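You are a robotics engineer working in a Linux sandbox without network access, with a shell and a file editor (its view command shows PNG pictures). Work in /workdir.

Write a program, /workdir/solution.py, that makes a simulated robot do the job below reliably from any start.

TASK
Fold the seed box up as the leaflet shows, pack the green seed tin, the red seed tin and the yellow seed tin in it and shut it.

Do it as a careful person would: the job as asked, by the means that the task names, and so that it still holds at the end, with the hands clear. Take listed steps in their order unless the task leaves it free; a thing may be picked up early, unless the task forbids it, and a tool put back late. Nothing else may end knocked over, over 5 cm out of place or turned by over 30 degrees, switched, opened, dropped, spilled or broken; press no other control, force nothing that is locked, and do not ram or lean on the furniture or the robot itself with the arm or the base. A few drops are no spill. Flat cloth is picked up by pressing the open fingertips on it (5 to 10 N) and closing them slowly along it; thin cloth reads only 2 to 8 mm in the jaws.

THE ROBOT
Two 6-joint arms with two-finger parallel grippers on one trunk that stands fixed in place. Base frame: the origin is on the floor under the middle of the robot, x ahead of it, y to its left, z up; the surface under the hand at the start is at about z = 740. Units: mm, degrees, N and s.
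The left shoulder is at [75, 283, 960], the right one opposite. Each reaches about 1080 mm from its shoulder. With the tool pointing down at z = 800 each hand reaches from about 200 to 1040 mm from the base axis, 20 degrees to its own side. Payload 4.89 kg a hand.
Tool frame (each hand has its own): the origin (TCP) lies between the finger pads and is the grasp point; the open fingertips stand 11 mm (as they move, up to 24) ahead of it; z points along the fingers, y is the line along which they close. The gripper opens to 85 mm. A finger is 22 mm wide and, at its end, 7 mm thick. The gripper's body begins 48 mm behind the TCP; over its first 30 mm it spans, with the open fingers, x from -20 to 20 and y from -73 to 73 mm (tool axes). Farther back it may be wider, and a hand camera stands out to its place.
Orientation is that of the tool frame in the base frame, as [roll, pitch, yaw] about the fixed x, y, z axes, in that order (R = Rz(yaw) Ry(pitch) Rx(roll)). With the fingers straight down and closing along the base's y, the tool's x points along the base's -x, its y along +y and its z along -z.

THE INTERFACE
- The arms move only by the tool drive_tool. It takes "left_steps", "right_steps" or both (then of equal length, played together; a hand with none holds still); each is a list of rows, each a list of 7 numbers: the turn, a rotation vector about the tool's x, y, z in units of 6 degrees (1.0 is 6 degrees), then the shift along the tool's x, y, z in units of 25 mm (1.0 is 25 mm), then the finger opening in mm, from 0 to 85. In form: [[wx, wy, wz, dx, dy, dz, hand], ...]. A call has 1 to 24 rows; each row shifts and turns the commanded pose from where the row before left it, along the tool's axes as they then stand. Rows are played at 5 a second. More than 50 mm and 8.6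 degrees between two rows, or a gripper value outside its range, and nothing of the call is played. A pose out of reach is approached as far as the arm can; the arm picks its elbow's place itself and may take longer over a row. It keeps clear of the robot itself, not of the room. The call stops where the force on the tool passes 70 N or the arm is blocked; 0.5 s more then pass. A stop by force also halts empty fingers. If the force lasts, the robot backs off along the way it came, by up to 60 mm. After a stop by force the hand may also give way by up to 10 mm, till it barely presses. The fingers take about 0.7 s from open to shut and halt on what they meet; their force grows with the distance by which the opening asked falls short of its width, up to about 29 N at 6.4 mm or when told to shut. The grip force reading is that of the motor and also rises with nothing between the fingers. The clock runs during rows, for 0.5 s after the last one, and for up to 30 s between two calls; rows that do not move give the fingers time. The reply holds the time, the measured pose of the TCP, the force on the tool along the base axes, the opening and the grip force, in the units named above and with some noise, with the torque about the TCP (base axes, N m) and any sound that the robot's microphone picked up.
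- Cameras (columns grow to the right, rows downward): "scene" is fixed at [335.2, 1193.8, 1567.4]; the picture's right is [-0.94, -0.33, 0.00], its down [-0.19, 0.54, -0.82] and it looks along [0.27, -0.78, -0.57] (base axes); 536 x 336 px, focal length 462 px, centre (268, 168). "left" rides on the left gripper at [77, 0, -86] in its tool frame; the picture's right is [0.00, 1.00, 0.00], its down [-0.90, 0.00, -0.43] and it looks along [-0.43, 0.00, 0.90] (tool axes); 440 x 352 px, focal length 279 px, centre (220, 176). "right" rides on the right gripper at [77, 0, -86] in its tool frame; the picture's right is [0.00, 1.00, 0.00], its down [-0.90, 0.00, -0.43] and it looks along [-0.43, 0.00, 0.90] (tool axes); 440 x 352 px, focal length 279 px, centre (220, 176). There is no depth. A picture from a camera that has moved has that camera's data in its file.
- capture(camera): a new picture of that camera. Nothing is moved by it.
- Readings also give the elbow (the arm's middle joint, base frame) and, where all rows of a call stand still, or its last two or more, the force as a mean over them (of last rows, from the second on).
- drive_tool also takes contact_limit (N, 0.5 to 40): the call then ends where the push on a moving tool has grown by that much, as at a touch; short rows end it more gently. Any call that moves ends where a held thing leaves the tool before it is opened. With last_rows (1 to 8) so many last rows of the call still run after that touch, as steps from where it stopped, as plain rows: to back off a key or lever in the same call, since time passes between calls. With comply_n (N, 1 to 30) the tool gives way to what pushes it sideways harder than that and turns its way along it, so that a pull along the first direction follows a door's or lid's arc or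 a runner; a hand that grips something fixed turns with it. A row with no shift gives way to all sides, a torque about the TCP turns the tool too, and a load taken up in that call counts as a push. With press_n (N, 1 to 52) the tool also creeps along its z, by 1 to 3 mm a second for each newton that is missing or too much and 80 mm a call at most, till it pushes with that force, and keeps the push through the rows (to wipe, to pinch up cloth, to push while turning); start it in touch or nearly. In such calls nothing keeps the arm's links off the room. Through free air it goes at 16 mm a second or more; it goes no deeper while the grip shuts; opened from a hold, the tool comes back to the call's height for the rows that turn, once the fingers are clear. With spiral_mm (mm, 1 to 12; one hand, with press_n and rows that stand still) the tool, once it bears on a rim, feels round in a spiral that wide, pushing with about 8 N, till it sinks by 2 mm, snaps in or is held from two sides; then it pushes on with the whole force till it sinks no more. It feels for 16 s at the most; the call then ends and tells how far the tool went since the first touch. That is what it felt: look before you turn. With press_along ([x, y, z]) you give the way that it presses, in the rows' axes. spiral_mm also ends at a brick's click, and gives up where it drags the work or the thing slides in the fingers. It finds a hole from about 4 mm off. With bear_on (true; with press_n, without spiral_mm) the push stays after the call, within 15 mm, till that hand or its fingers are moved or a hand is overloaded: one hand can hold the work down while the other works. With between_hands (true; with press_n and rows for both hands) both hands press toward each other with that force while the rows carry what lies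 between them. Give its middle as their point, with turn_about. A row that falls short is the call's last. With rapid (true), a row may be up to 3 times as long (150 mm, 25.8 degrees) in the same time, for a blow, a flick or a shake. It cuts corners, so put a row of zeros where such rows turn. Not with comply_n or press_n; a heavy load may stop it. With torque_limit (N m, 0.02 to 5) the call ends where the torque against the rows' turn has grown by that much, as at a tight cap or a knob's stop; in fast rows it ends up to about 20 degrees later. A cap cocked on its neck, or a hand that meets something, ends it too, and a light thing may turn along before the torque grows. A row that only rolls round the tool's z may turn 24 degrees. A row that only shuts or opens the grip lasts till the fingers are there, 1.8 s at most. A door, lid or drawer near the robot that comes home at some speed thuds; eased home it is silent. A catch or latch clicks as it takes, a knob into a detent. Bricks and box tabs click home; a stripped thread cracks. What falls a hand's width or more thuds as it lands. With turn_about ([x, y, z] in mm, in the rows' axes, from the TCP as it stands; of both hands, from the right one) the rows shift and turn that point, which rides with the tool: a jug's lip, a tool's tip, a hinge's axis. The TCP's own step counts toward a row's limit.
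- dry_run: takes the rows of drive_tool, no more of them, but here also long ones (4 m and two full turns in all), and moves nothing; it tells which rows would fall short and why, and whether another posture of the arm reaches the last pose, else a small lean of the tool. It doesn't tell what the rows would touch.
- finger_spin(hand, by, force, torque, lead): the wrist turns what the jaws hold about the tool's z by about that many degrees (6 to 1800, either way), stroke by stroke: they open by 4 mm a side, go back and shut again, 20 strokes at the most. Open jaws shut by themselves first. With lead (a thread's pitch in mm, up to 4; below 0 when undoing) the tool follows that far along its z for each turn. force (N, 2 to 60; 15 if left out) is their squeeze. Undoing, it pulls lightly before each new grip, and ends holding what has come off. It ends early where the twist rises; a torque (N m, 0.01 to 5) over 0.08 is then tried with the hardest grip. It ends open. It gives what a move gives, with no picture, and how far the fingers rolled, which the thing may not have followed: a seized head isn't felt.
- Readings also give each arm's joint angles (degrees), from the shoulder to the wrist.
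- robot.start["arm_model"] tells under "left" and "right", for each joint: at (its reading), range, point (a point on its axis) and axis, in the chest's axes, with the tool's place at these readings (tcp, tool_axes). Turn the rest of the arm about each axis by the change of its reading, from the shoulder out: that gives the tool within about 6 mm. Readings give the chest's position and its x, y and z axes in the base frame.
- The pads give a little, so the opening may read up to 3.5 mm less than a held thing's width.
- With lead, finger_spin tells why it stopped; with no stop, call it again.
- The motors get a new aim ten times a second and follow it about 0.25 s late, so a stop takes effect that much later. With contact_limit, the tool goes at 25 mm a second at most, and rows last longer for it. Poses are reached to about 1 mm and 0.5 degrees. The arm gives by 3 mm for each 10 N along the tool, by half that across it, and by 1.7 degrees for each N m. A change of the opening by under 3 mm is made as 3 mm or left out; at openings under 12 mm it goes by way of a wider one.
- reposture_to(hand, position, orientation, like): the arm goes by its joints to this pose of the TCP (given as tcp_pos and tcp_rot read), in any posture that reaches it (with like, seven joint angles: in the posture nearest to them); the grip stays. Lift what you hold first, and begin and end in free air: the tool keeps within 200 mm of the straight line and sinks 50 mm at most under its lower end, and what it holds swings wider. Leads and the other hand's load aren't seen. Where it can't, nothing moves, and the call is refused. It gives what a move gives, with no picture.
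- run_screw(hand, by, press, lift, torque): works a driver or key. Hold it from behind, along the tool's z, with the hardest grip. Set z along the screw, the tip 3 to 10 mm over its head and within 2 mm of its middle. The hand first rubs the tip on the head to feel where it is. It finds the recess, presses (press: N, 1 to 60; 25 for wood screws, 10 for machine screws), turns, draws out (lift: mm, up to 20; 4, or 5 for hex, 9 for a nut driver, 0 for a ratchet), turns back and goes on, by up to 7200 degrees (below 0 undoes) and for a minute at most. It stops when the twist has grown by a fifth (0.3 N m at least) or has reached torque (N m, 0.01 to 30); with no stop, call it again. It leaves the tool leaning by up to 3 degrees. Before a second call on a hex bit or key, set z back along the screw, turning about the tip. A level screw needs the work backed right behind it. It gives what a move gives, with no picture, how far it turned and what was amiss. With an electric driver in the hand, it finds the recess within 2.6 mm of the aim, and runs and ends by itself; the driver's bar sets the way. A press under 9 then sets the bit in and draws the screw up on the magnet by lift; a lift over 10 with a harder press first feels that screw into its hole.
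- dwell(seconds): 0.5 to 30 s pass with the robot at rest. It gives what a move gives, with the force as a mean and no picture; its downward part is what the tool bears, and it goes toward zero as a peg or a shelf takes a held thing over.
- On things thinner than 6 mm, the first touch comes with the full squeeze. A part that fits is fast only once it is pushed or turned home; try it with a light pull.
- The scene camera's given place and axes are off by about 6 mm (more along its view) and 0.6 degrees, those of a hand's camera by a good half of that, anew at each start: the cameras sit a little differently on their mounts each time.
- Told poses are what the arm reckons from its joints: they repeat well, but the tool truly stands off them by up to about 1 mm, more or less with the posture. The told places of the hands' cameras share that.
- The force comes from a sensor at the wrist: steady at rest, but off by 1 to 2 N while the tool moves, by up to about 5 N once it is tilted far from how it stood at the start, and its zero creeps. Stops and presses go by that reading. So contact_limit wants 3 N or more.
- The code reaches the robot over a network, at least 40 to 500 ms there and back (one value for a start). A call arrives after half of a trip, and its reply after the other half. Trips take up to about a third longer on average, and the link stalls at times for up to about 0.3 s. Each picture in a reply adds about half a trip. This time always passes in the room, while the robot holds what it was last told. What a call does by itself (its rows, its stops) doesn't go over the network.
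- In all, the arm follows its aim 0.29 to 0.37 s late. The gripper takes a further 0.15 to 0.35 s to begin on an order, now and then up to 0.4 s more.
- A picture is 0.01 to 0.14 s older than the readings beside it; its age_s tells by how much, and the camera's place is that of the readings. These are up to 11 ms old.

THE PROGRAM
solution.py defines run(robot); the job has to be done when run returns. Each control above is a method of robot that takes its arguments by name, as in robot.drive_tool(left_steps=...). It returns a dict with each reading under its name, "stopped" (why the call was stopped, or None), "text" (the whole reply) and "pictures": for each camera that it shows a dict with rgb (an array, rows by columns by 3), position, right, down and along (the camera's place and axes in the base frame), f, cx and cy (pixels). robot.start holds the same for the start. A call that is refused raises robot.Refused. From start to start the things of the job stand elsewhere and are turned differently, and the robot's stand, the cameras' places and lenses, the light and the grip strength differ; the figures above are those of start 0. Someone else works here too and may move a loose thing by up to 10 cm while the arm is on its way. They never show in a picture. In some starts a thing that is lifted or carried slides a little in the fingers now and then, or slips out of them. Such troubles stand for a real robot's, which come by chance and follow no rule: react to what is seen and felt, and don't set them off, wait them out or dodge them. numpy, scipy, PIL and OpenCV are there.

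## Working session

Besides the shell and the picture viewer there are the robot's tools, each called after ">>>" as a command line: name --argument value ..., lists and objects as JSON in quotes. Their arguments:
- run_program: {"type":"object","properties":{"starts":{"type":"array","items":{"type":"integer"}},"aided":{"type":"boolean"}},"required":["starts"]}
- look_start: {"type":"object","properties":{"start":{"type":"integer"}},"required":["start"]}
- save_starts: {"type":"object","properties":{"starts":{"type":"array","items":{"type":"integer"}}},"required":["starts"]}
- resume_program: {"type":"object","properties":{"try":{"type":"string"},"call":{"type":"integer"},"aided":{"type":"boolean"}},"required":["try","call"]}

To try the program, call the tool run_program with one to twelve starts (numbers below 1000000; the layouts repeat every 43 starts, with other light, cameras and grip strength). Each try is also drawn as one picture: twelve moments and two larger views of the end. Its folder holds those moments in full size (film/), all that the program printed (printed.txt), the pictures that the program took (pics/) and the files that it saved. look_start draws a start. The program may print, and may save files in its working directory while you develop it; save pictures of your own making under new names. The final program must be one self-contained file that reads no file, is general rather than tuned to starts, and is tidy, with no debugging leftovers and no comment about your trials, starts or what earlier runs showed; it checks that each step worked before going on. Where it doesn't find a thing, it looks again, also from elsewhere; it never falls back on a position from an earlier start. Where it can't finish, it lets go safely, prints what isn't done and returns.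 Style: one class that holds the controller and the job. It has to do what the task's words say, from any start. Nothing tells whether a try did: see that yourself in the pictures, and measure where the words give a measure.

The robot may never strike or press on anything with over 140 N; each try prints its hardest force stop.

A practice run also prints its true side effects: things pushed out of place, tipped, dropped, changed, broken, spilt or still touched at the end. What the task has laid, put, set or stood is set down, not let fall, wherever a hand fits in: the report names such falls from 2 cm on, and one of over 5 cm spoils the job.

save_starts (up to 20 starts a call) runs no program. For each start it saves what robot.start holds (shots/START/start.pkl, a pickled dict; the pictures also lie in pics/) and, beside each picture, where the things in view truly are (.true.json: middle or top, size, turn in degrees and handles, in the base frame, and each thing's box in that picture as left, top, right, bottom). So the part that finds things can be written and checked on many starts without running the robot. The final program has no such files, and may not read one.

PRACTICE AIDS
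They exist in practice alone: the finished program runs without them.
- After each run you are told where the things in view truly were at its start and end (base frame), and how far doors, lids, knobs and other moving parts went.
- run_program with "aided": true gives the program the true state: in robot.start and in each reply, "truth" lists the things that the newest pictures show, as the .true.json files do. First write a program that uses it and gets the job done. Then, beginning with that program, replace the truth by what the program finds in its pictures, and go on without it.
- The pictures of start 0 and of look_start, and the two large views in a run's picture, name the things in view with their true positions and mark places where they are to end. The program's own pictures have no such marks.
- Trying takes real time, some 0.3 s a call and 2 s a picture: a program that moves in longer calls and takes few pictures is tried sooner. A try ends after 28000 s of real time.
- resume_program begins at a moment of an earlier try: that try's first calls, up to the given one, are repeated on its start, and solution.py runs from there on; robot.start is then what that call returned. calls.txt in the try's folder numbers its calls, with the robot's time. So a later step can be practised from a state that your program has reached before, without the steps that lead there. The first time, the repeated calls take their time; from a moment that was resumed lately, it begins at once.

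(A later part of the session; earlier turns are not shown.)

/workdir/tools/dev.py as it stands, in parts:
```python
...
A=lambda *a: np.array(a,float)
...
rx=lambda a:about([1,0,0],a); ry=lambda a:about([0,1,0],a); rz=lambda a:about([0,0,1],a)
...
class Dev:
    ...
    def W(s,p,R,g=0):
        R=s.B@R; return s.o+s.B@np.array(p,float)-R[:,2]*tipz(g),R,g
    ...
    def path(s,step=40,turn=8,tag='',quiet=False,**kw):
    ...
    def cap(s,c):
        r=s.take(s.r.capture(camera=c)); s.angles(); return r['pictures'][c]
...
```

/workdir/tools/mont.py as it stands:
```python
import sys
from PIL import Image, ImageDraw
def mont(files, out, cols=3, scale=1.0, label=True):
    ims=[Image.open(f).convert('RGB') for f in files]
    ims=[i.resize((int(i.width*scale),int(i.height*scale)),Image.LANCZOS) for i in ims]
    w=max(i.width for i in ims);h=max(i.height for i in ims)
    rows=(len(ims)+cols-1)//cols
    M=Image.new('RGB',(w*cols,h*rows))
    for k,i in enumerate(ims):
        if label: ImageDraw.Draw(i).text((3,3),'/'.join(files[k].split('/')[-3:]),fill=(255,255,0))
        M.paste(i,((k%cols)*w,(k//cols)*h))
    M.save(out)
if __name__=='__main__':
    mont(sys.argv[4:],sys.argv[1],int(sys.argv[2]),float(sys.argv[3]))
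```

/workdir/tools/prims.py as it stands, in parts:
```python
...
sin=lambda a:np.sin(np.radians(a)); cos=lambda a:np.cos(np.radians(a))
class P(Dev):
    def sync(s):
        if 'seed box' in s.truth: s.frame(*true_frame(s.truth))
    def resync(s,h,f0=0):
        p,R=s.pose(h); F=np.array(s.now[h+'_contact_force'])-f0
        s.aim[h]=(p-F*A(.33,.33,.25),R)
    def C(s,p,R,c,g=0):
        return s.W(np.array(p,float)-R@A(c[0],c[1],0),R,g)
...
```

View /workdir/tmp/m.png

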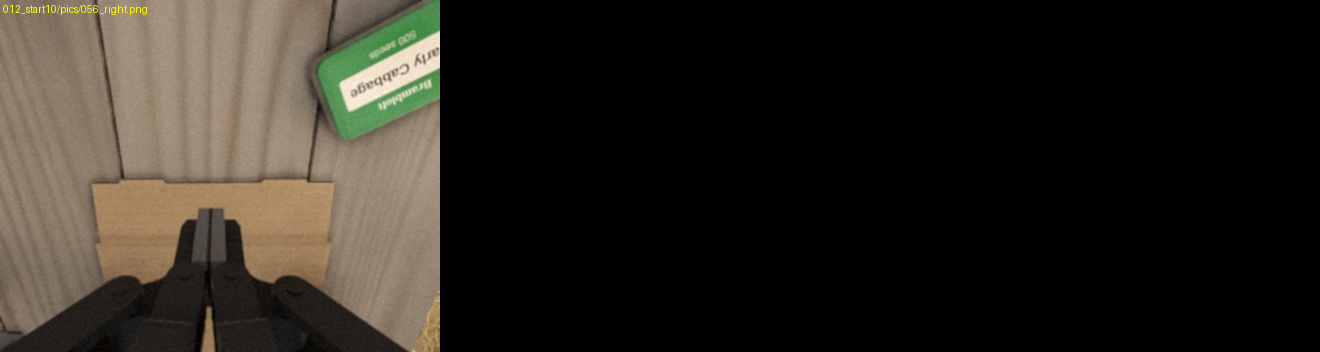

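```bash
cd /workdir; ls runs exp tools; cat tools/dev.py
```

```text
exp:
e1.py
e2.py
e3.py
e4.py
e5.py
e6.py

runs:
002_start0
003_start0
004_start10
005_start10
006_start10
007_start10
008_start10
009_start10
010_start10
011_start10
012_start10

tools:
__pycache__
boxm.py
dev.py
geo.py
last.sh
model.py
mont.py
ortho.py
prims.py
import numpy as np, time
from scipy.spatial.transform import Rotation as Rot
np.set_printoptions(precision=1,suppress=True,linewidth=200)
A=lambda *a: np.array(a,float)
def unit(v): v=np.array(v,float); return v/np.linalg.norm(v)
def rpy(r): return Rot.from_euler('xyz',r,degrees=True).as_matrix()
def about(ax,deg): return Rot.from_rotvec(unit(ax)*np.radians(deg)).as_matrix()
rx=lambda a:about([1,0,0],a); ry=lambda a:about([0,1,0],a); rz=lambda a:about([0,0,1],a)
D=np.diag([-1.,1,-1])
def tipz(w): return 11.4+np.sqrt(57.5**2-(37-(85.4-w)/2)**2)-44
HANDS=('left','right')
class Dev:
    def __init__(s,robot):
        s.r=robot; s.now=robot.start
        s.aim={h:s.pose(h) for h in HANDS}
        s.g={h:(85 if s.now[h+'_grip_width']>83 else 0 if s.now[h+'_grip_width']<4 else s.now[h+'_grip_width']) for h in HANDS}
        s.o=A(0,0,740); s.B=np.eye(3); s.truth={}; s.t0=time.time()
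        s.take(s.now)
    def take(s,r):
        if 'left_tcp_pos' in r: s.now=r
        if r.get('truth'):
            t=r['truth']; t=t['things'] if isinstance(t,dict) else t
            s.truth={x['name'].replace('seed box ',''):x for x in t}
            s.tins=[x for x in t if x['name']=='seed tin']
        return r
    def frame(s,x,y,yaw,z=740): s.o=A(x,y,z); s.B=rz(yaw)
    def pose(s,h): return np.array(s.now[h+'_tcp_pos'],float),rpy(s.now[h+'_tcp_rot'])
    def tip(s,h):
        p,R=s.pose(h); return s.B.T@(p+R[:,2]*tipz(s.now[h+'_grip_width'])-s.o)
    def force(s,h): return s.B.T@np.array(s.now[h+'_contact_force'])
    def W(s,p,R,g=0):
        R=s.B@R; return s.o+s.B@np.array(p,float)-R[:,2]*tipz(g),R,g
    def rows(s,h,pts,n_each):
        p0,R0=s.aim[h]; rows=[]
        for (p,R,g),n in zip(pts,n_each):
            rv=Rot.from_matrix(R0.T@R).as_rotvec(); Rc=R0
            for k in range(n):
                rows.append([*(np.degrees(rv)/n/6),*(Rc.T@(p-p0)/n/25),float(g)])
                Rc=Rc@Rot.from_rotvec(rv/n).as_matrix()
            p0,R0=p,R
        return [[float(x) for x in r] for r in rows]
    def path(s,step=40,turn=8,tag='',quiet=False,**kw):
        P={h:kw.pop(h) for h in HANDS if h in kw}
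        if 'along' in kw: kw['press_along']=[float(x) for x in s.aim[next(iter(P))][1].T@s.B@unit(kw.pop('along'))]
        P={h:(v if isinstance(v,list) else [v]) for h,v in P.items()}
        m=len(next(iter(P.values()))); ns=[1]*m
        for h,pts in P.items():
            p0,R0=s.aim[h]
            for k,(p,R,g) in enumerate(pts):
                ns[k]=max(ns[k],int(np.ceil(max(np.linalg.norm(p-p0)/step,np.degrees(Rot.from_matrix(R0.T@R).magnitude())/turn)-1e-6)))
                p0,R0=p,R
        rows={h:s.rows(h,pts,ns) for h,pts in P.items()}
        for k in range(0,sum(ns),24):
            r=s.take(s.r.drive_tool(**{h+'_steps':v[k:k+24] for h,v in rows.items()},**kw))
            if r['stopped']: break
        for h,pts in P.items():
            s.g[h]=pts[-1][2]
            if r['stopped'] or 'press_n' in kw or 'comply_n' in kw: s.aim[h]=s.pose(h)
            else: s.aim[h]=pts[-1][:2]
        if not quiet: s.log(tag,list(P))
        extra=[l for l in r['text'].split('\n') if not l.startswith(('clock','left_','right_','chest','left joints','right joints'))]
        if extra: print('   >>',[e[:90] for e in extra])
        return r
    def log(s,tag,hands=HANDS):
        out=f"{s.now['clock']:6.1f} {tag}"
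        for h in HANDS:
            if h in hands:
                e=s.B.T@(s.pose(h)[0]-s.aim[h][0])
                out+=f" |{h[0]} tip{s.tip(h)} err{e} F{s.force(h)} w{s.now[h+'_grip_width']}"
            else: out+=f" |{h[0]} F{s.force(h)}"
        print(out+' '+s.ang(s.watch))
    watch=()
    def ang(s,names):
        ab=lambda n:''.join(w[0] for w in n.split()).upper()
        b=s.truth.get('seed box')
        return (f"{b['centre']} {b['yaw']} t{b['tilt']} " if b and names else '')+' '.join(f"{ab(n)}={x['now']:.1f}" for n,x in sorted(s.truth.items()) if 'now' in x and ab(n) in names)
    def angles(s):
        b=s.truth.get('seed box')
        ab=lambda n:''.join(w[0] for w in n.split()).upper()
        print('      ',(b['centre'],b['yaw'],b['tilt']) if b else '',' '.join(f"{ab(n)}={x['now']:.0f}" for n,x in sorted(s.truth.items()) if 'now' in x))
    def cap(s,c):
        r=s.take(s.r.capture(camera=c)); s.angles(); return r['pictures'][c]
    def dwell(s,t): s.take(s.r.dwell(seconds=t))
```

```bash
cd /workdir; cat tools/prims.py; cat tools/boxm.py; cat exp/e5.py; cat tools/last.sh
```

```text
from dev import *
from boxm import *
Z=A(0,0,1)
def other(h): return 'left' if h=='right' else 'right'
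sin=lambda a:np.sin(np.radians(a)); cos=lambda a:np.cos(np.radians(a))
class P(Dev):
    def sync(s):
        if 'seed box' in s.truth: s.frame(*true_frame(s.truth))
    def resync(s,h,f0=0):
        p,R=s.pose(h); F=np.array(s.now[h+'_contact_force'])-f0
        s.aim[h]=(p-F*A(.33,.33,.25),R)
    def C(s,p,R,c,g=0):
        return s.W(np.array(p,float)-R@A(c[0],c[1],0),R,g)
    def at(s,h,c):
        return s.tip(h)+s.B.T@s.pose(h)[1]@A(c[0],c[1],0)
    def up(s,h,z=90):
        p,R=s.aim[h]; s.path(**{h:(p+Z*max(0,z-s.tip(h)[2]),R,s.g[h])},quiet=True); 
    def hold(s,h,u,v,R,n=40,z=3):
        s.path(**{h:[s.W([u,v,80],R),s.W([u,v,z+4],R)]},quiet=True)
        s.path(**{h:[s.W([u,v,z+2],R)]*6},press_n=n,along=[0,0,-1],bear_on=True,tag='hold')
    def release(s,h,z=90):
        p,R=s.pose(h); F=np.array(s.now[h+'_contact_force'])
        s.resync(h); s.path(**{h:[(p+Z*2,R,0),(p+Z*z,R,0)]},quiet=True); s.aim[h]=s.pose(h)
    def lift(s,h,c,e,L,R,cp,N=20,top=36):
        """c hinge point, e outward; cp contact point of the tip"""
        c=A(*c,0); e=A(*e,0)
        s.path(**{h:[s.C(c+e*(L+8)+Z*70,R,cp),s.C(c+e*(L+8)+Z*8,R,cp),s.C(c+e*(L+6)-Z*1.0,R,cp)]},tag='down')
        s.path(**{h:[s.C(c+e*(L-2)-Z*1.0,R,cp)]*7},press_n=N,along=-e,tag='edge')
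        t=s.at(h,cp)
        s.path(**{h:[s.C(t+L*(e*(cos(a)-1)+Z*sin(a)),R,cp) for a in np.linspace(0,top,13)[1:]]},press_n=N,along=-e*cos(12)-Z*sin(12),tag='lift')
        s.resync(h)
    def fold(s,h,c,e,L,R,peak,N=20):
        sx=np.sign(-R[:,0]@A(*e,0)); sy=-np.sign(R[2,1])
        cp=(11*sx,5*sy)
        s.lift(h,c,e,L,R,cp,N)
        s.sync(); c=A(*c,1.5); e=A(*e,0); r=L-13
        pt=lambda a:c+e*(r*cos(a)+1.5*sin(a))+Z*(r*sin(a)-1.5*cos(a))
        s.path(**{h:[s.C(pt(a),R,cp) for a in np.linspace(55,peak,12)]},tag='fold')
        for k in range(2):
            err=pt(peak)-s.at(h,cp); p,Ra=s.aim[h]
            s.path(**{h:(p+s.B@err,Ra,0)},tag='fix')
        s.path(**{h:[s.C(pt(a),R,cp) for a in np.linspace(peak,80,5)[1:]]+[s.C(pt(80)+e*15,R,cp),s.C(pt(80)+e*15+Z*50,R,cp)]},tag='off')
        s.aim[h]=s.pose(h)
    def ear(s,h,su,sv,R,peak=122,r=42,z=12):
        H=A(su*96.5,sv*88.3,z); pt=lambda a:H+r*A(-su*sin(a),sv*cos(a),0)
        s.path(**{h:[s.W(H+A(su*58,sv*35,70),R),s.W(H+A(su*58,sv*35,0),R)]+[s.W(pt(a),R) for a in np.linspace(-35,peak,12)]},tag='ear')
        s.path(**{h:[s.W(pt(a),R) for a in np.linspace(peak,45,4)[1:]]+[s.W(pt(45)+Z*70,R)]},tag='off')
import numpy as np
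from dev import A, about, rz
# name: parent, pivot (flat), outward direction, outline (flat u,v)
def mir(P,su,sv=1): return [(su*u,sv*v) for u,v in P]
PAN={'base':(None,(0,0),(0,0),[(-96.5,-91.6),(96.5,-91.6),(96.5,91.4),(-96.5,91.4)]),
 'front wall':('base',(0,-91.6),(0,-1),[(-97,-91.6),(97,-91.6),(97,-142.5),(-97,-142.5)]),
 'wall top':('front wall',(0,-142.5),(0,-1),[(-95,-142.5),(95,-142.5),(95,-149.5),(-95,-149.5)]),
 'inner wall':('wall top',(0,-149.5),(0,-1),[(-94.5,-149.5),(94.5,-149.5),(91.5,-199.3),(-91.5,-199.3)]),
 'back wall':('base',(0,91.4),(0,1),[(-97,91.4),(97,91.4),(97,142.4),(-97,142.4)]),
 'lid':('back wall',(0,142.4),(0,1),[(-92,142.4),(92,142.4),(92,315.6),(-92,315.6)]),
 'lid flap':('lid',(0,315.6),(0,1),[(-87.5,315.6),(87.5,315.6),(75,358),(-75,358)])}
for n,s in (('left',-1),('right',1)):
    PAN[n+' side']=('base',(s*96.5,0),(s,0),mir([(96.5,-88.3),(147.5,-88.3),(147.5,88.3),(96.5,88.3)],s))
    for e,t in (('front',-1),('back',1)):
        PAN[f'{n} {e} ear']=(n+' side',(s*122.8,t*88.3),(0,t),mir([(99.5,88.3),(146,88.3),(146,126),(136,146.3),(99.5,146.3)],s,t))
    PAN[n+' lid wing']=('lid',(s*92,229.2),(s,0),mir([(92,148),(107,157),(120,172),(132,193),(132,291),(92,307)],s))
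def fk(ang):
    T={}
    for n,(par,piv,out,_) in PAN.items():
        if par is None: T[n]=(np.eye(3),np.zeros(3)); continue
        R0,t0=T[par]; c=A(*piv,1.5); R=about(np.cross(A(*out,0),A(0,0,1)),ang.get(n,0))
        T[n]=(R0@R,R0@(c-R@c)+t0)
    return T
def true_frame(truth):
    ang={n:x['now'] for n,x in truth.items() if 'now' in x}; T=fk(ang)
    a=[A(0,0)];b=[np.array(truth['seed box']['centre'][:2])]
    for n,x in truth.items():
        if 'pivot' not in x: continue
        p=PAN[n][0]; ok=True
        while p!='base':
            ok&=p in ang; p=PAN[p][0]
        if ok:
            R,t=T[n]; a.append((R@A(*PAN[n][1],1.5)+t)[:2]); b.append(np.array(x['pivot'][:2]))
    a=np.array(a);b=np.array(b); am,bm=a.mean(0),b.mean(0); a=a-am;b=b-bm
    y=np.degrees(np.arctan2((a[:,0]*b[:,1]-a[:,1]*b[:,0]).sum(),(a*b).sum())) if len(a)>2 else truth['seed box']['yaw']
    o=bm-rz(y)[:2,:2]@am
    return o[0],o[1],y
import sys; sys.path.insert(0,'/workdir/tools')
from prims import *
def run(robot):
    d=P(robot); W=d.W; d.sync()
    d.watch=('LS','RS','LFE','RFE','FW','WT','IW')
    R=rz(90)@D
    s=d; h='right'; cp=(-11,0); c=A(0,-91.6,0); e=A(0,-1,0); L=108
    s.path(**{h:[s.C(c+e*(L+8)+Z*8,R,cp),s.C(c+e*(L+6)-Z*1.0,R,cp)]},tag='down')
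    s.path(**{h:[s.C(c+e*(L-2)-Z*1.0,R,cp)]*7+[s.C(c+e*(L-2)+Z*(z-1),R,cp) for z in np.cumsum([.5,.7,1,1,1.5,1.5,2,2,2,2,2,2,2,2])]},press_n=11,along=-e,tag='edge')
    s.resync(h); t=s.at(h,cp); r=np.hypot(t[1]+91.6,t[2]); a0=np.degrees(np.arcsin(t[2]/r)); print(r,a0)
    for a0,a1,r0,r1 in ((a0,25,r-3,r-3),(25,40,r-3,r-4),(40,55,r-4,r-5)):
        s.path(**{h:[s.C(c+q*(e*cos(a)+Z*sin(a)),R,cp) for a,q in zip(np.linspace(a0,a1,7)[1:],np.linspace(r0,r1,6))]},tag='arc')
    if d.truth['front wall']['now']<15: return
    c=A(0,-91.6,1.5); e=A(0,-1,0); r=92
    pt=lambda a:c+e*(r*cos(a)+1.5*sin(a))+Z*(r*sin(a)-1.5*cos(a))
    for a in (70,85,95):
        d.path(right=d.C(pt(a),R,(-11,0)),step=10,tag=f'fw {a}')
    d.cap('right'); d.sync()
    d.path(right=[d.C(pt(a),R,(-11,0)) for a in (75,55,35)]+[W([0,-215,55],R)],tag='back'); d.aim['right']=d.pose('right')
    w=55; R=D
    d.path(right=d.C([0,-200,55],R,(0,w/2+6.5),w),tag='turn')
    d.path(right=[d.C(pt(a),R,(0,w/2+6.5),w) for a in (40,50,60,70,80,90)],tag='up')
    for a in (25,50,75):
        d.path(right=d.C([0,-91.6+40*sin(a)-1.5*cos(a),52.4+40*cos(a)+1.5*sin(a)],R,(0,w/2+6.5),w),step=10,tag=f'psi {a}')
    d.cap('right')
    for v,z,w in ((-55,55,55),(-55,42,55),(-55,42,42),(-55,25,42),(-68,25,28),(-68,15,28),(-78,15,18)):
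        d.path(right=[d.C([0,v,z],R,(0,w/2),w)]*2,step=6,tag=f'roll {v} {z} {w}')
    d.path(right=[W([0,-88,15],R,0)]*6,tag='pinch')
    d.cap('right'); d.cap('left')
    d.path(right=[W([0,-88,15],R,40)]*4,tag='open')
    d.path(right=W([0,-88,100],R,40),tag='away')
    d.cap('right')
    print(time.time()-d.t0)
#!/bin/bash
# head of the last run's print and a montage of its pictures
cd /workdir; R=$(ls -d runs/* | tail -1)
n=$(wc -c < $R/printed.txt); [ $n -gt 3000 ] && head -c $((n-2900)) $R/printed.txt
python3 tools/mont.py tmp/m.png ${1:-3} ${2:-1} $(ls $R/pics/*.png | grep -v /000_ | tail -${3:-9})
```

```bash
cd /workdir; cat exp/e3.py exp/e4.py exp/e6.py; cat tools/model.py; cat runs/012_start10/printed.txt; cat runs/011_start10/printed.txt; ls shots/0/pics start0/pics
```

```text
import sys; sys.path.insert(0,'/workdir/tools')
from prims import *
def run(robot):
    d=P(robot); W=d.W; d.watch=('LS','RS'); d.sync()
    RL=rx(-20)@D; RR=rx(20)@D
    d.path(left=W([30,40,120],RL),right=W([-165,-20,120],RR))
    d.hold('left',50,15,ry(10)@RL)
    d.fold('right',(-96.5,0),(-1,0),51,RR,155)
    d.cap('right')
    d.release('left'); d.sync()
    d.path(left=W([150,30,120],RL))
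    d.hold('right',-40,-20,ry(-15)@rx(25)@D)
    d.fold('left',(96.5,10),(1,0),51,RL,155)
    d.cap('left')
    d.watch=('LS','RS','LBE','RBE','LFE','RFE'); d.sync()
    d.ear('left',1,1,RL)
    d.ear('left',-1,1,RL)
    d.cap('left')
    d.release('right'); d.sync()
    d.path(right=W([-130,-130,100],RR))
    d.hold('left',0,40,rx(-25)@D); d.sync()
    d.ear('right',-1,-1,RR)
    d.ear('right',1,-1,RR)
    d.cap('right'); d.cap('scene')
    print(time.time()-d.t0)
import sys; sys.path.insert(0,'/workdir/tools')
from prims import *
def run(robot):
    d=P(robot); W=d.W; d.watch=('LS','RS','LFE','RFE'); d.cap('scene'); d.sync()
    RL=rx(-20)@D; RR=rx(20)@D
    d.hold('left',0,40,rx(-25)@D,30); d.sync()
    d.ear('right',-1,-1,RR,128)
    d.ear('right',1,-1,RR,128)
    R=rx(0)@D
    d.path(right=W([0,-208,80],R))
    d.cap('right'); d.sync(); d.watch=('LS','RS','LFE','RFE','FW','WT','IW')
    d.lift('right',(0,-91.6),(0,-1),108,R,(0,7),N=12,top=40)
    d.cap('right')
    c=A(0,-91.6,1.5); e=A(0,-1,0); r=92
    pt=lambda a:c+e*(r*cos(a)+1.5*sin(a))+Z*(r*sin(a)-1.5*cos(a))
    for a in (55,70,85,95):
        d.path(right=d.C(pt(a),R,(0,7)),step=10,tag=f'fw {a}')
    d.cap('right'); d.cap('left')
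    print(time.time()-d.t0)
import sys; sys.path.insert(0,'/workdir/tools')
from prims import *
def run(robot):
    d=P(robot); W=d.W; d.sync(); s=d; h='right'
    d.watch=('FW','WT','IW')
    R=rz(90)@D; cp=(-11,0)
    c=A(0,-91.6,0); e=A(0,-1,0); L=108
    for N,rows in ((14,[0.7]*6),(14,[2]*3)):
        s.path(**{h:[s.C(c+e*(L+8)+Z*20,R,cp),s.C(c+e*(L+8)+Z*8,R,cp),s.C(c+e*(L+6)-Z*1.0,R,cp)]},tag='down')
        s.path(**{h:[s.C(c+e*(L-2)-Z*1.0,R,cp)]*7},press_n=N,along=-e,tag='edge')
        for k in range(3):
            t=s.at(h,cp)
            s.path(**{h:[s.C(t+Z*z,R,cp) for z in np.cumsum(rows)]},press_n=N,along=-e,tag='lift')
        s.resync(h)
        s.path(**{h:[s.C(s.at(h,cp)+e*15,R,cp)]*3},tag='off'); s.aim[h]=s.pose(h)
import numpy as np
from dev import *
def arm(h,p,R):
    """returns dict of joint points, reach margin, joint angles"""
    sg=1 if h=='left' else -1
    S=A(60,420*sg,960); w2=p-242*R[:,2]
    d=w2[:2]-S[:2]; r=np.hypot(*d)
    a=np.arctan2(d[1],d[0])+sg*np.arcsin(min(1,134/r))
    f=A(np.cos(a),np.sin(a),0); n=A(-np.sin(a),np.cos(a),0)
    d5=unit(np.cross(R[:,2],n))
    w1=w2-100*d5; w1b=w1+sg*127*n
    q=A((w1-S)@f,w1[2]-S[2]); L=np.hypot(*q)
    c=np.clip((425**2+L*L-392.2**2)/(2*425*L),-1,1); e=np.arctan2(q[1],q[0])+np.arccos(c)
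    E=S+425*(np.cos(e)*f+np.sin(e)*A(0,0,1))
    j6=np.degrees(np.arctan2(-R[:,1]@d5*-1,-R[:,0]@d5))
    return dict(S=S,E=E,w1b=w1b,w1=w1,w2=w2,n=n*sg,d5=d5,margin=817.2-L,j6=j6,j5=np.degrees(np.arccos(R[:,2]@n)))
def seg(a,b,r,k=None):
    k=k or int(np.linalg.norm(b-a)/(r*0.7))+2
    return [np.r_[a+(b-a)*t,r] for t in np.linspace(0,1,k)]
def hand_local(w):
    t=tipz(w); s=[]; yr=37-(85.4-w)/2; dz=t-11.4
    phi=np.radians(46*(85-w)/85)
    for sy in (1,-1):
        y0=w/2
        for x in (-7.7,0,7.7): s+=seg(A(x,sy*(y0+3.3),t-3.3),A(x,sy*(y0+3.3),t-37),3.3)
        s+=seg(A(0,sy*(y0+7),t-11),A(0,sy*(y0+7),t-37),6)
        fj=A(0,sy*(13.2+yr),t-44.5); fo=A(0,sy*(31.2+yr),t-51)
        dj=A(0,sy*(30.6+31.5*np.cos(phi)+3.7*np.sin(phi)),-83+31.5*np.sin(phi)-3.7*np.cos(phi))
        for x in (-13,13): s+=seg(fj+A(x,0,0),A(x,sy*13.2,-77),6.5)
        for x in (-7,7): s+=seg(fj+A(x,0,0),fo+A(x,0,0),7)+seg(fo+A(x,0,0),dj+A(x,0,0),7)+seg(dj+A(x,0,0),A(x,sy*30,-83),8)
    s+=seg(A(0,0,-100),A(0,0,-200),40)
    s+=[A(-38,0,-88,20),A(-38,0,-105,20),A(83,0,-98,23),A(55,0,-115,12)]
    return np.array(s)
def spheres(h,p,R,w):
    L=hand_local(w); G=np.c_[L[:,:3]@R.T+p,L[:,3]]
    a=arm(h,p,R); z=R[:,2]
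    s=seg(a['w2']+45*z,a['w2']-15*z,44)+seg(a['w2'],a['w1']-15*a['d5'],44)+seg(a['w1'],a['w1b']+15*a['n'],44)+seg(a['w1b'],a['E'],45)+seg(a['E'],a['E']-135*a['n'],62)+seg(a['E']-135*a['n'],a['S']-135*a['n'],58)
    return G,np.array(s),a
def gap(a,b): return (np.linalg.norm(a[:,None,:3]-b[None,:,:3],axis=2)-a[:,None,3]-b[None,:,3]).min()
def check(l,r):
    Gl,Al,al=spheres('left',*l); Gr,Ar,ar=spheres('right',*r)
    return dict(gap=gap(np.r_[Gl,Al],np.r_[Gr,Ar]),ml=al['margin'],mr=ar['margin'],jl=al['j6'],jr=ar['j6'],low=min((Al[:,2]-Al[:,3]).min(),(Ar[:,2]-Ar[:,3]).min())-740)
if __name__=='__main__':
    for h,p,R in (('left',A(590.9,343.9,1075.4),D),('right',A(659.1,-238.4,971.9),D),('left',A(900.2,150.1,959.1),ry(-30)@D),('right',A(795,69.7,820),ry(10)@D),('right',A(930.2,5.7,986.9),ry(-20.8)@D),('right',A(773.2,110,819.1),ry(9.2)@D)):
        print(arm(h,p,R))
  84.2 down |l F[-5.1  1.3 30. ] |r tip[  -0.1 -216.7   -0.7] err[-0.1 -0.1  0.3] F[ 0.3 -0.8 -0.2] w0.0 [711.0, 13.0, 741.0] 0.0 t0 FW=0.0 IW=-0.0 LS=79.4 RFE=73.1 RS=78.2 WT=-0.0
  89.2 edge |l F[-4.4  4.2 30.3] |r tip[   0.3 -205.8   21.1] err[0. 0. 0.] F[ 0.9 -7.1 -0.6] w0.0 [712.0, 14.0, 741.0] 0.0 t0 FW=6.7 IW=5.0 LS=79.4 RFE=73.1 RS=78.2 WT=5.6
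105.35063572307067 11.481042257676988
  91.2 arc |l F[-4.2  3.9 30. ] |r tip[   0.4 -197.4   43.3] err[ 0.4 -2.2  0. ] F[ 1.2 -7.   0.7] w0.0 [712.0, 14.0, 741.0] 0.0 t0 FW=13.8 IW=10.7 LS=79.4 RFE=73.1 RS=78.2 WT=11.9
  93.1 arc |l F[-4.   3.5 29.9] |r tip[   0.  -179.7   64.9] err[ 0.1  0.2 -0.3] F[ 0.4  0.6 -0.7] w0.0 [712.0, 14.0, 741.0] 0.0 t0 FW=0.6 IW=-0.6 LS=79.4 RFE=73.1 RS=78.2 WT=-0.7
  95.1 arc |l F[-3.7  3.5 30. ] |r tip[   0.1 -160.    82.9] err[ 0.1 -0.2  0.7] F[-0.3  0.2 -0.4] w0.0 [712.0, 14.0, 741.0] 0.0 t0 FW=0.6 IW=-0.6 LS=79.4 RFE=73.1 RS=78.2 WT=-0.7
  84.4 down |l F[-5.1  1.2 30.1] |r tip[   0.1 -216.3   -1. ] err[ 0.1  0.3 -0. ] F[-0.3 -1.2  1.6] w0.0 [711.0, 13.0, 741.0] 0.0 t0 FW=0.0 IW=-0.0 WT=-0.0
  86.6 edge |l F[-4.6  6.9 30.1] |r tip[   0.5 -207.7   -1. ] err[0. 0. 0.] F[  0.1 -13.9   2.2] w0.0 [712.0, 14.0, 741.0] 0.0 t0 FW=-0.0 IW=0.0 WT=-0.0
  88.5 lift |l F[-4.7  7.  29.7] |r tip[   0.3 -207.5    3. ] err[0. 0. 0.] F[  0.6 -14.2  -0.5] w0.0 [712.0, 15.0, 741.0] 0.0 t0 FW=1.8 IW=0.1 WT=0.4
  90.5 lift |l F[-3.7  6.9 29.9] |r tip[   0.5 -206.9    6.9] err[0. 0. 0.] F[  0.5 -13.5   0.4] w0.0 [712.0, 15.0, 741.0] 0.0 t0 FW=2.3 IW=1.8 WT=2.2
  92.5 lift |l F[-3.4  7.  29.7] |r tip[   0.5 -206.4   10.8] err[0. 0. 0.] F[  0.1 -12.7  -0.4] w0.0 [712.0, 15.0, 741.0] 0.0 t0 FW=2.9 IW=3.5 WT=3.9
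  93.8 off |l F[-3.4  6.6 29.9] |r tip[   0.3 -220.7   10.9] err[-0.3  0.3  0. ] F[ 0.3  0.2 -0.3] w0.0 [712.0, 15.0, 741.0] 0.0 t0 FW=0.5 IW=1.0 WT=0.9
  95.2 down |l F[-3.5  6.2 29.8] |r tip[  -0.  -216.4   -1.1] err[-0.   0.1 -0.1] F[ 0.5 -0.5  0.1] w0.0 [712.0, 15.0, 741.0] 0.0 t0 FW=0.5 IW=1.0 WT=0.9
  97.4 edge |l F[-2.5  6.9 29.8] |r tip[   0.1 -206.9   -0.7] err[0. 0. 0.] F[ -1.9 -14.2   2.1] w0.0 [712.0, 15.0, 741.0] 0.0 t0 FW=0.3 IW=1.0 WT=0.9
  98.8 lift |l F[-2.8  7.5 29.9] |r tip[   0.3 -206.6    4.2] err[0. 0. 0.] F[  0.3 -12.6  -0.1] w0.0 [712.0, 15.0, 741.0] 0.0 t0 FW=2.9 IW=1.0 WT=1.5
 100.1 lift |l F[-2.9  7.5 29.8] |r tip[   0.2 -205.6   10.6] err[0. 0. 0.] F[  0.4 -12.7   0.9] w0.0 [712.0, 15.0, 741.0] 0.0 t0 FW=3.2 IW=4.3 WT=4.7
 101.5 lift |l F[-2.6  7.6 30. ] |r tip[   0.1 -204.6   16.7] err[0. 0. 0.] F[ -0.9 -10.6   1. ] w0.0 [712.0, 15.0, 741.0] 0.0 t0 FW=4.7 IW=6.2 WT=6.7
 103.0 off |l F[-2.2  6.8 29.8] |r tip[  -0.4 -219.1   17.5] err[-0.5  0.3  0.7] F[-1.  -0.7 -0.9] w0.0 [712.0, 15.0, 741.0] 0.0 t0 FW=-0.0 IW=0.7 WT=0.5
shots/0/pics:
000_left.json
000_left.png
000_left.true.json
000_right.json
000_right.png
000_right.true.json
000_scene.json
000_scene.png
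000_scene.true.json

start0/pics:
000_left.json
000_left.png
000_right.json
000_right.png
000_scene.json
000_scene.png
```

View /workdir/start0/pics/000_scene.png

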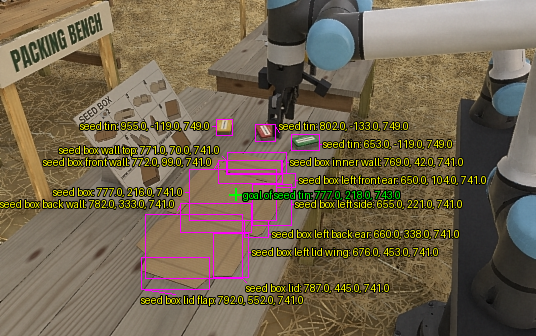

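```bash
cd /workdir; cat > exp/e7.py <<'E'
import sys; sys.path.insert(0,'/workdir/tools')
from prims import *
def run(robot):
    d=P(robot); W=d.W; d.sync()
    d.watch=('LS','RS','LFE','RFE','FW','WT','IW')
    R=rz(90)@D
    s=d; h='right'; cp=(-11,0); c=A(0,-91.6,0); e=A(0,-1,0); L=108
    s.path(**{h:[s.C(c+e*(L+8)+Z*8,R,cp),s.C(c+e*(L+6)-Z*1.0,R,cp)]},tag='down')
    s.path(**{h:[s.C(c+e*(L-2)-Z*1.0,R,cp)]*7+[s.C(c+e*(L-2)+Z*(z-1),R,cp) for z in np.cumsum([.5,.7,1,1,1.5,1.5,2,2,2,2,2,2,2,2])]},press_n=12,along=-e,tag='edge')
    s.resync(h)
    for v,z,l in ((-180,32,0),(-168,42,5),(-150,50,12),(-125,50,20),(-105,45,20),(-92,42,20)):
        s.path(right=s.C([0,v,z],rx(l)@R,cp),step=4,tag=f'push {v}')
    d.cap('right'); d.cap('scene'); d.sync()
    s.path(right=s.C([0,-180,42],rx(20)@R,cp),step=15,tag='back')
    d.cap('right')
E
cp exp/e7.py solution.py
```

```text
(no output)
```

>>> resume_program --try "runs/010_start10" --call 40 --aided true

```text
start 10: the program ran to its end; ended at 102 s after 12 calls; force stops 0; side effects: seedbox is still touched; picture: runs/013_start10/film.png
truly, at the start (base frame, mm): seed box middle [707.0, 12.0, 741.0], turned 0.0 degrees; seed tin middle [604.0, -266.0, 749.0], turned 28.0 degrees; seed box inside top [707.0, 13.0, 743.0], turned 0.0 degrees; seed tin middle [945.0, -106.0, 749.0], turned -3.0 degrees; seed tin middle [936.0, -251.0, 749.0], turned 124.0 degrees; seed box left back ear middle [586.0, 129.0, 741.0], turned to 0.0 degrees (shut 90.0, open 0.0); seed box left lid wing middle [596.0, 245.0, 741.0], turned to 0.0 degrees (shut 90.0, open 0.0); seed box inner wall middle [706.0, -163.0, 741.0], turned to -0.0 degrees (shut 90.0, open 0.0); seed box wall top middle [707.0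, -134.0, 741.0], turned to -0.0 degrees (shut 90.0, open 0.0); seed box left front ear middle [585.0, -105.0, 741.0], turned to -0.0 degrees (shut 90.0, open 0.0); seed box front wall middle [707.0, -106.0, 741.0], turned to -0.0 degrees (shut 90.0, open 0.0); seed box left side middle [585.0, 12.0, 741.0], turned to 0.0 degrees (shut 90.0, open 0.0); seed box back wall middle [708.0, 129.0, 741.0], turned to -0.0 degrees (shut 90.0, open 0.0); seed box lid middle [708.0, 241.0, 741.0], turned to 0.0 degrees (shut 90.0, open 0.0); seed box lid flap middle [709.0, 349.0, 741.0], turned to 0.0 degrees (shut 90.0, open 0.0); seed box right front ear middle [829.0, -106.0, 741.0], turned to -0.0 degrees (shut 90.0, open 0.0)
truly, at the end (base frame, mm): seed box middle [712.0, 14.0, 741.0], turned 0.0 degrees; seed tin middle [604.0, -266.0, 749.0], turned 28.0 degrees; seed box inside top [712.0, 16.0, 743.0], turned 0.0 degrees; seed tin middle [945.0, -106.0, 749.0], turned -3.0 degrees; seed tin middle [936.0, -251.0, 749.0], turned 124.0 degrees; seed box inner wall middle [712.0, -143.0, 767.0], turned to 62.2 degrees (shut 90.0, open 0.0); seed box back wall middle [712.0, 132.0, 741.0], turned to 0.2 degrees (shut 90.0, open 0.0); seed box wall top middle [712.0, -132.0, 742.0], turned to 10.1 degrees (shut 90.0, open 0.0); seed box left back ear middle [637.0, 112.0, 771.0], turned to 69.9 degrees (shut 90.0, open 0.0); seed box front wall middle [712.0, -103.0, 742.0], turned to 0.1 degrees (shut 90.0, open 0.0); seed box left side middle [611.0, 14.0, 767.0], turned to 79.4 degrees (shut 90.0, open 0.0); seed box right side middle [814.0, 15.0, 767.0], turned to 78.2 degrees (shut 90.0, open 0.0); seed box right front ear middle [786.0, -82.0, 772.0], turned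 to 73.1 degrees (shut 90.0, open 0.0); seed box left front ear middle [638.0, -83.0, 772.0], turned to 72.4 degrees (shut 90.0, open 0.0); seed box lid middle [712.0, 244.0, 742.0], turned to -0.2 degrees (shut 90.0, open 0.0); seed box left lid wing middle [600.0, 247.0, 742.0], turned to 0.0 degrees (shut 90.0, open 0.0)
truly, parts that move: seed box left back ear turns from 90 (shut) to 0 (open) degrees: 0 at the start, 0 to 69.9 on the way, 69.9 at the end; seed box left lid wing turns from 90 (shut) to 0 (open) degrees: 0 at the start, 0 to 0 on the way, 0 at the end; seed box inner wall turns from 90 (shut) to 0 (open) degrees: -0 at the start, -0 to 119.2 on the way, 62.2 at the end; seed box wall top turns from 90 (shut) to 0 (open) degrees: -0 at the start, -0 to 23.5 on the way, 10.1 at the end; seed box left front ear turns from 90 (shut) to 0 (open) degrees: -0 at the start, -0 to 72.7 on the way, 72.4 at the end; seed box front wall turns from 90 (shut) to 0 (open) degrees: -0 at the start, -0.1 to 13.8 on the way, 0.1 at the end; seed box left side turns from 90 (shut) to 0 (open) degrees: 0 at the start, 0 to 79.4 on the way, 79.4 at the end; seed box back wall turns from 90 (shut) to 0 (open) degrees: -0 at the start, -0 to 0.2 on the way, 0.2 at the end
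  84.2 down |l F[-5.1  1.3 30. ] |r tip[  -0.1 -216.7   -0.7] err[-0.1 -0.1  0.3] F[ 0.3 -0.8 -0.2] w0.0 [711.0, 13.0, 741.0] 0.0 t0 FW=0.0 IW=-0.0 LS=79.4 RFE=73.1 RS=78.2 WT=-0.0
  89.2 edge |l F[-4.3  4.2 30.3] |r tip[   0.6 -205.3   21.4] err[0. 0. 0.] F[ 2.  -9.3  0.1] w0.0 [712.0, 14.0, 741.0] 0.0 t0 FW=6.3 IW=5.6 LS=79.4 RFE=73.1 RS=78.2 WT=6.2
  90.9 push -180 |l F[-3.8  4.7 30.1] |r tip[   0.6 -195.    34.9] err[ 0.6 -4.1  2.9] F[ -2.2 -13.5   6.2] w0.0 [712.0, 14.0, 741.0] 0.0 t0 FW=-0.1 IW=21.0 LS=79.4 RFE=73.1 RS=78.2 WT=21.8
  92.4 push -168 |l F[-3.7  4.9 29.9] |r tip[   0.9 -180.6   43.5] err[ 1.  -1.9  2.4] F[ 0.1 -6.2  5.7] w0.0 [712.0, 14.0, 741.0] 0.0 t0 FW=-0.0 IW=40.6 LS=79.4 RFE=73.1 RS=78.2 WT=23.5
  94.2 push -150 |l F[-3.7  4.5 30. ] |r tip[   0.1 -161.8   48.5] err[ 0.2 -1.2  0.7] F[-0.4 -4.1  1.3] w0.0 [712.0, 14.0, 741.0] 0.0 t0 FW=9.2 IW=53.5 LS=79.4 RFE=73.1 RS=78.2 WT=22.1
  96.2 push -125 |l F[-3.8  4.4 30. ] |r tip[   0.2 -135.9   47.1] err[ 0.3 -0.7  0.8] F[-2.5 -4.5  0.7] w0.0 [712.0, 14.0, 741.0] 0.0 t0 FW=13.8 IW=84.4 LS=79.4 RFE=73.1 RS=78.2 WT=23.4
  98.1 push -105 |l F[-3.5  4.3 30.1] |r tip[  -0.3 -115.7   42.2] err[-0.1 -0.5  0.9] F[-0.7 -1.5  1.8] w0.0 [712.0, 14.0, 741.0] 0.0 t0 FW=3.6 IW=109.1 LS=79.4 RFE=73.1 RS=78.2 WT=20.9
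  99.7 push -92 |l F[-3.2  4.1 30.3] |r tip[  -0.1 -102.3   40.4] err[-0.  -0.1  2.1] F[-0.5 -2.2  0.8] w0.0 [712.0, 14.0, 741.0] 0.0 t0 FW=3.2 IW=118.8 LS=79.4 RFE=73.1 RS=78.2 WT=19.4
       ([712.0, 14.0, 741.0], 0.0, 0) BW=0 FW=2 IW=119 LBE=70 LFE=73 LLW=0 LS=79 L=-0 RFE=73 RLW=0 RS=78 WT=19
       ([712.0, 14.0, 741.0], 0.0, 0) BW=0 FW=2 IW=119 LBE=70 LFE=72 LLW=0 LS=79 L=-0 RFE=73 RLW=0 RS=78 WT=19
 102.0 back |l F[-3.4  4.6 30.3] |r tip[   0.3 -190.2   38.1] err[ 0.4 -0.1 -0.3] F[-1.3 -0.9 -0.2] w0.0 [712.0, 14.0, 741.0] 0.0 t0 FW=0.1 IW=62.2 LFE=72.4 LS=79.4 RFE=73.1 RS=78.2 WT=10.1
       ([712.0, 14.0, 741.0], 0.0, 0) BW=0 FW=0 IW=62 LBE=70 LFE=72 LLW=0 LS=79 L=-0 RFE=73 RS=78 WT=10
```

```bash
cd /workdir; cat > exp/e8.py <<'E'
import sys; sys.path.insert(0,'/workdir/tools')
from prims import *
def chain(th,wt,iw,s):
    d=lambda a:A(0,-cos(a),sin(a)); a=th+wt+iw
    return A(0,-91.6,1.5)+51*d(th)+7*d(th+wt)+s*d(a)+1.5*d(a-90)
def run(robot):
    d=P(robot); W=d.W; d.sync()
    d.watch=('LS','RS','LFE','RFE','FW','WT','IW')
    R=rz(90)@D
    s=d; h='right'; cp=(-11,0); c=A(0,-91.6,0); e=A(0,-1,0); L=108
    s.path(**{h:[s.C(c+e*(L+8)+Z*8,R,cp),s.C(c+e*(L+6)-Z*1.0,R,cp)]},tag='down')
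    s.path(**{h:[s.C(c+e*(L-2)-Z*1.0,R,cp)]*7+[s.C(c+e*(L-2)+Z*(z-1),R,cp) for z in np.cumsum([.5,.7,1,1,1.5,1.5,2,2,2,2,2,2,2,2])]},press_n=12,along=-e,tag='edge')
    s.resync(h)
    s.path(right=[s.C([0,v,z],rx(l)@R,cp) for v,z,l in ((-180,34,0),(-168,44,5),(-150,51,12))],step=4,tag='push')
    for th in (30,50,70,85,95):
        s.path(right=s.C(chain(th,20,50,35),rx(15)@R,cp),step=5,tag=f'th {th}')
    d.cap('right'); d.sync()
    s.path(right=[s.C(chain(th,20,30,35),rx(15)@R,cp) for th in (80,60,40,20)],step=15,tag='back')
    w=60; R=rx(8)@D; cp=(0,w/2+7)
    d.path(right=d.C([0,-175,70],R,cp,w),tag='turn')
    d.cap('right')
    d.path(right=[d.C(chain(th,20,45,35),R,cp,w) for th in (20,35,50,65,80,92)],step=8,tag='up')
    for wt,iw in ((35,55),(50,60)):
        d.path(right=d.C(chain(92,wt,iw,35),R,(0,w/2+3),w),step=5,tag=f'phi {wt+iw}')
    d.cap('right'); d.cap('left')
    for z,w in ((36,45),(28,36),(20,26),(15,18)):
        d.path(right=[d.C([0,-94,z],D,(0,-w/2),w)]*3,step=4,tag=f'roll {z} {w}')
    d.cap('left')
    d.path(right=[W([0,-88,12],D,0)]*6,tag='pinch')
    d.cap('right'); d.cap('left')
    d.path(right=[W([0,-88,12],D,40)]*4,tag='open')
    d.path(right=W([0,-88,100],D,40),tag='away')
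    d.cap('right')
E
cp exp/e8.py solution.py
```

```text
(no output)
```

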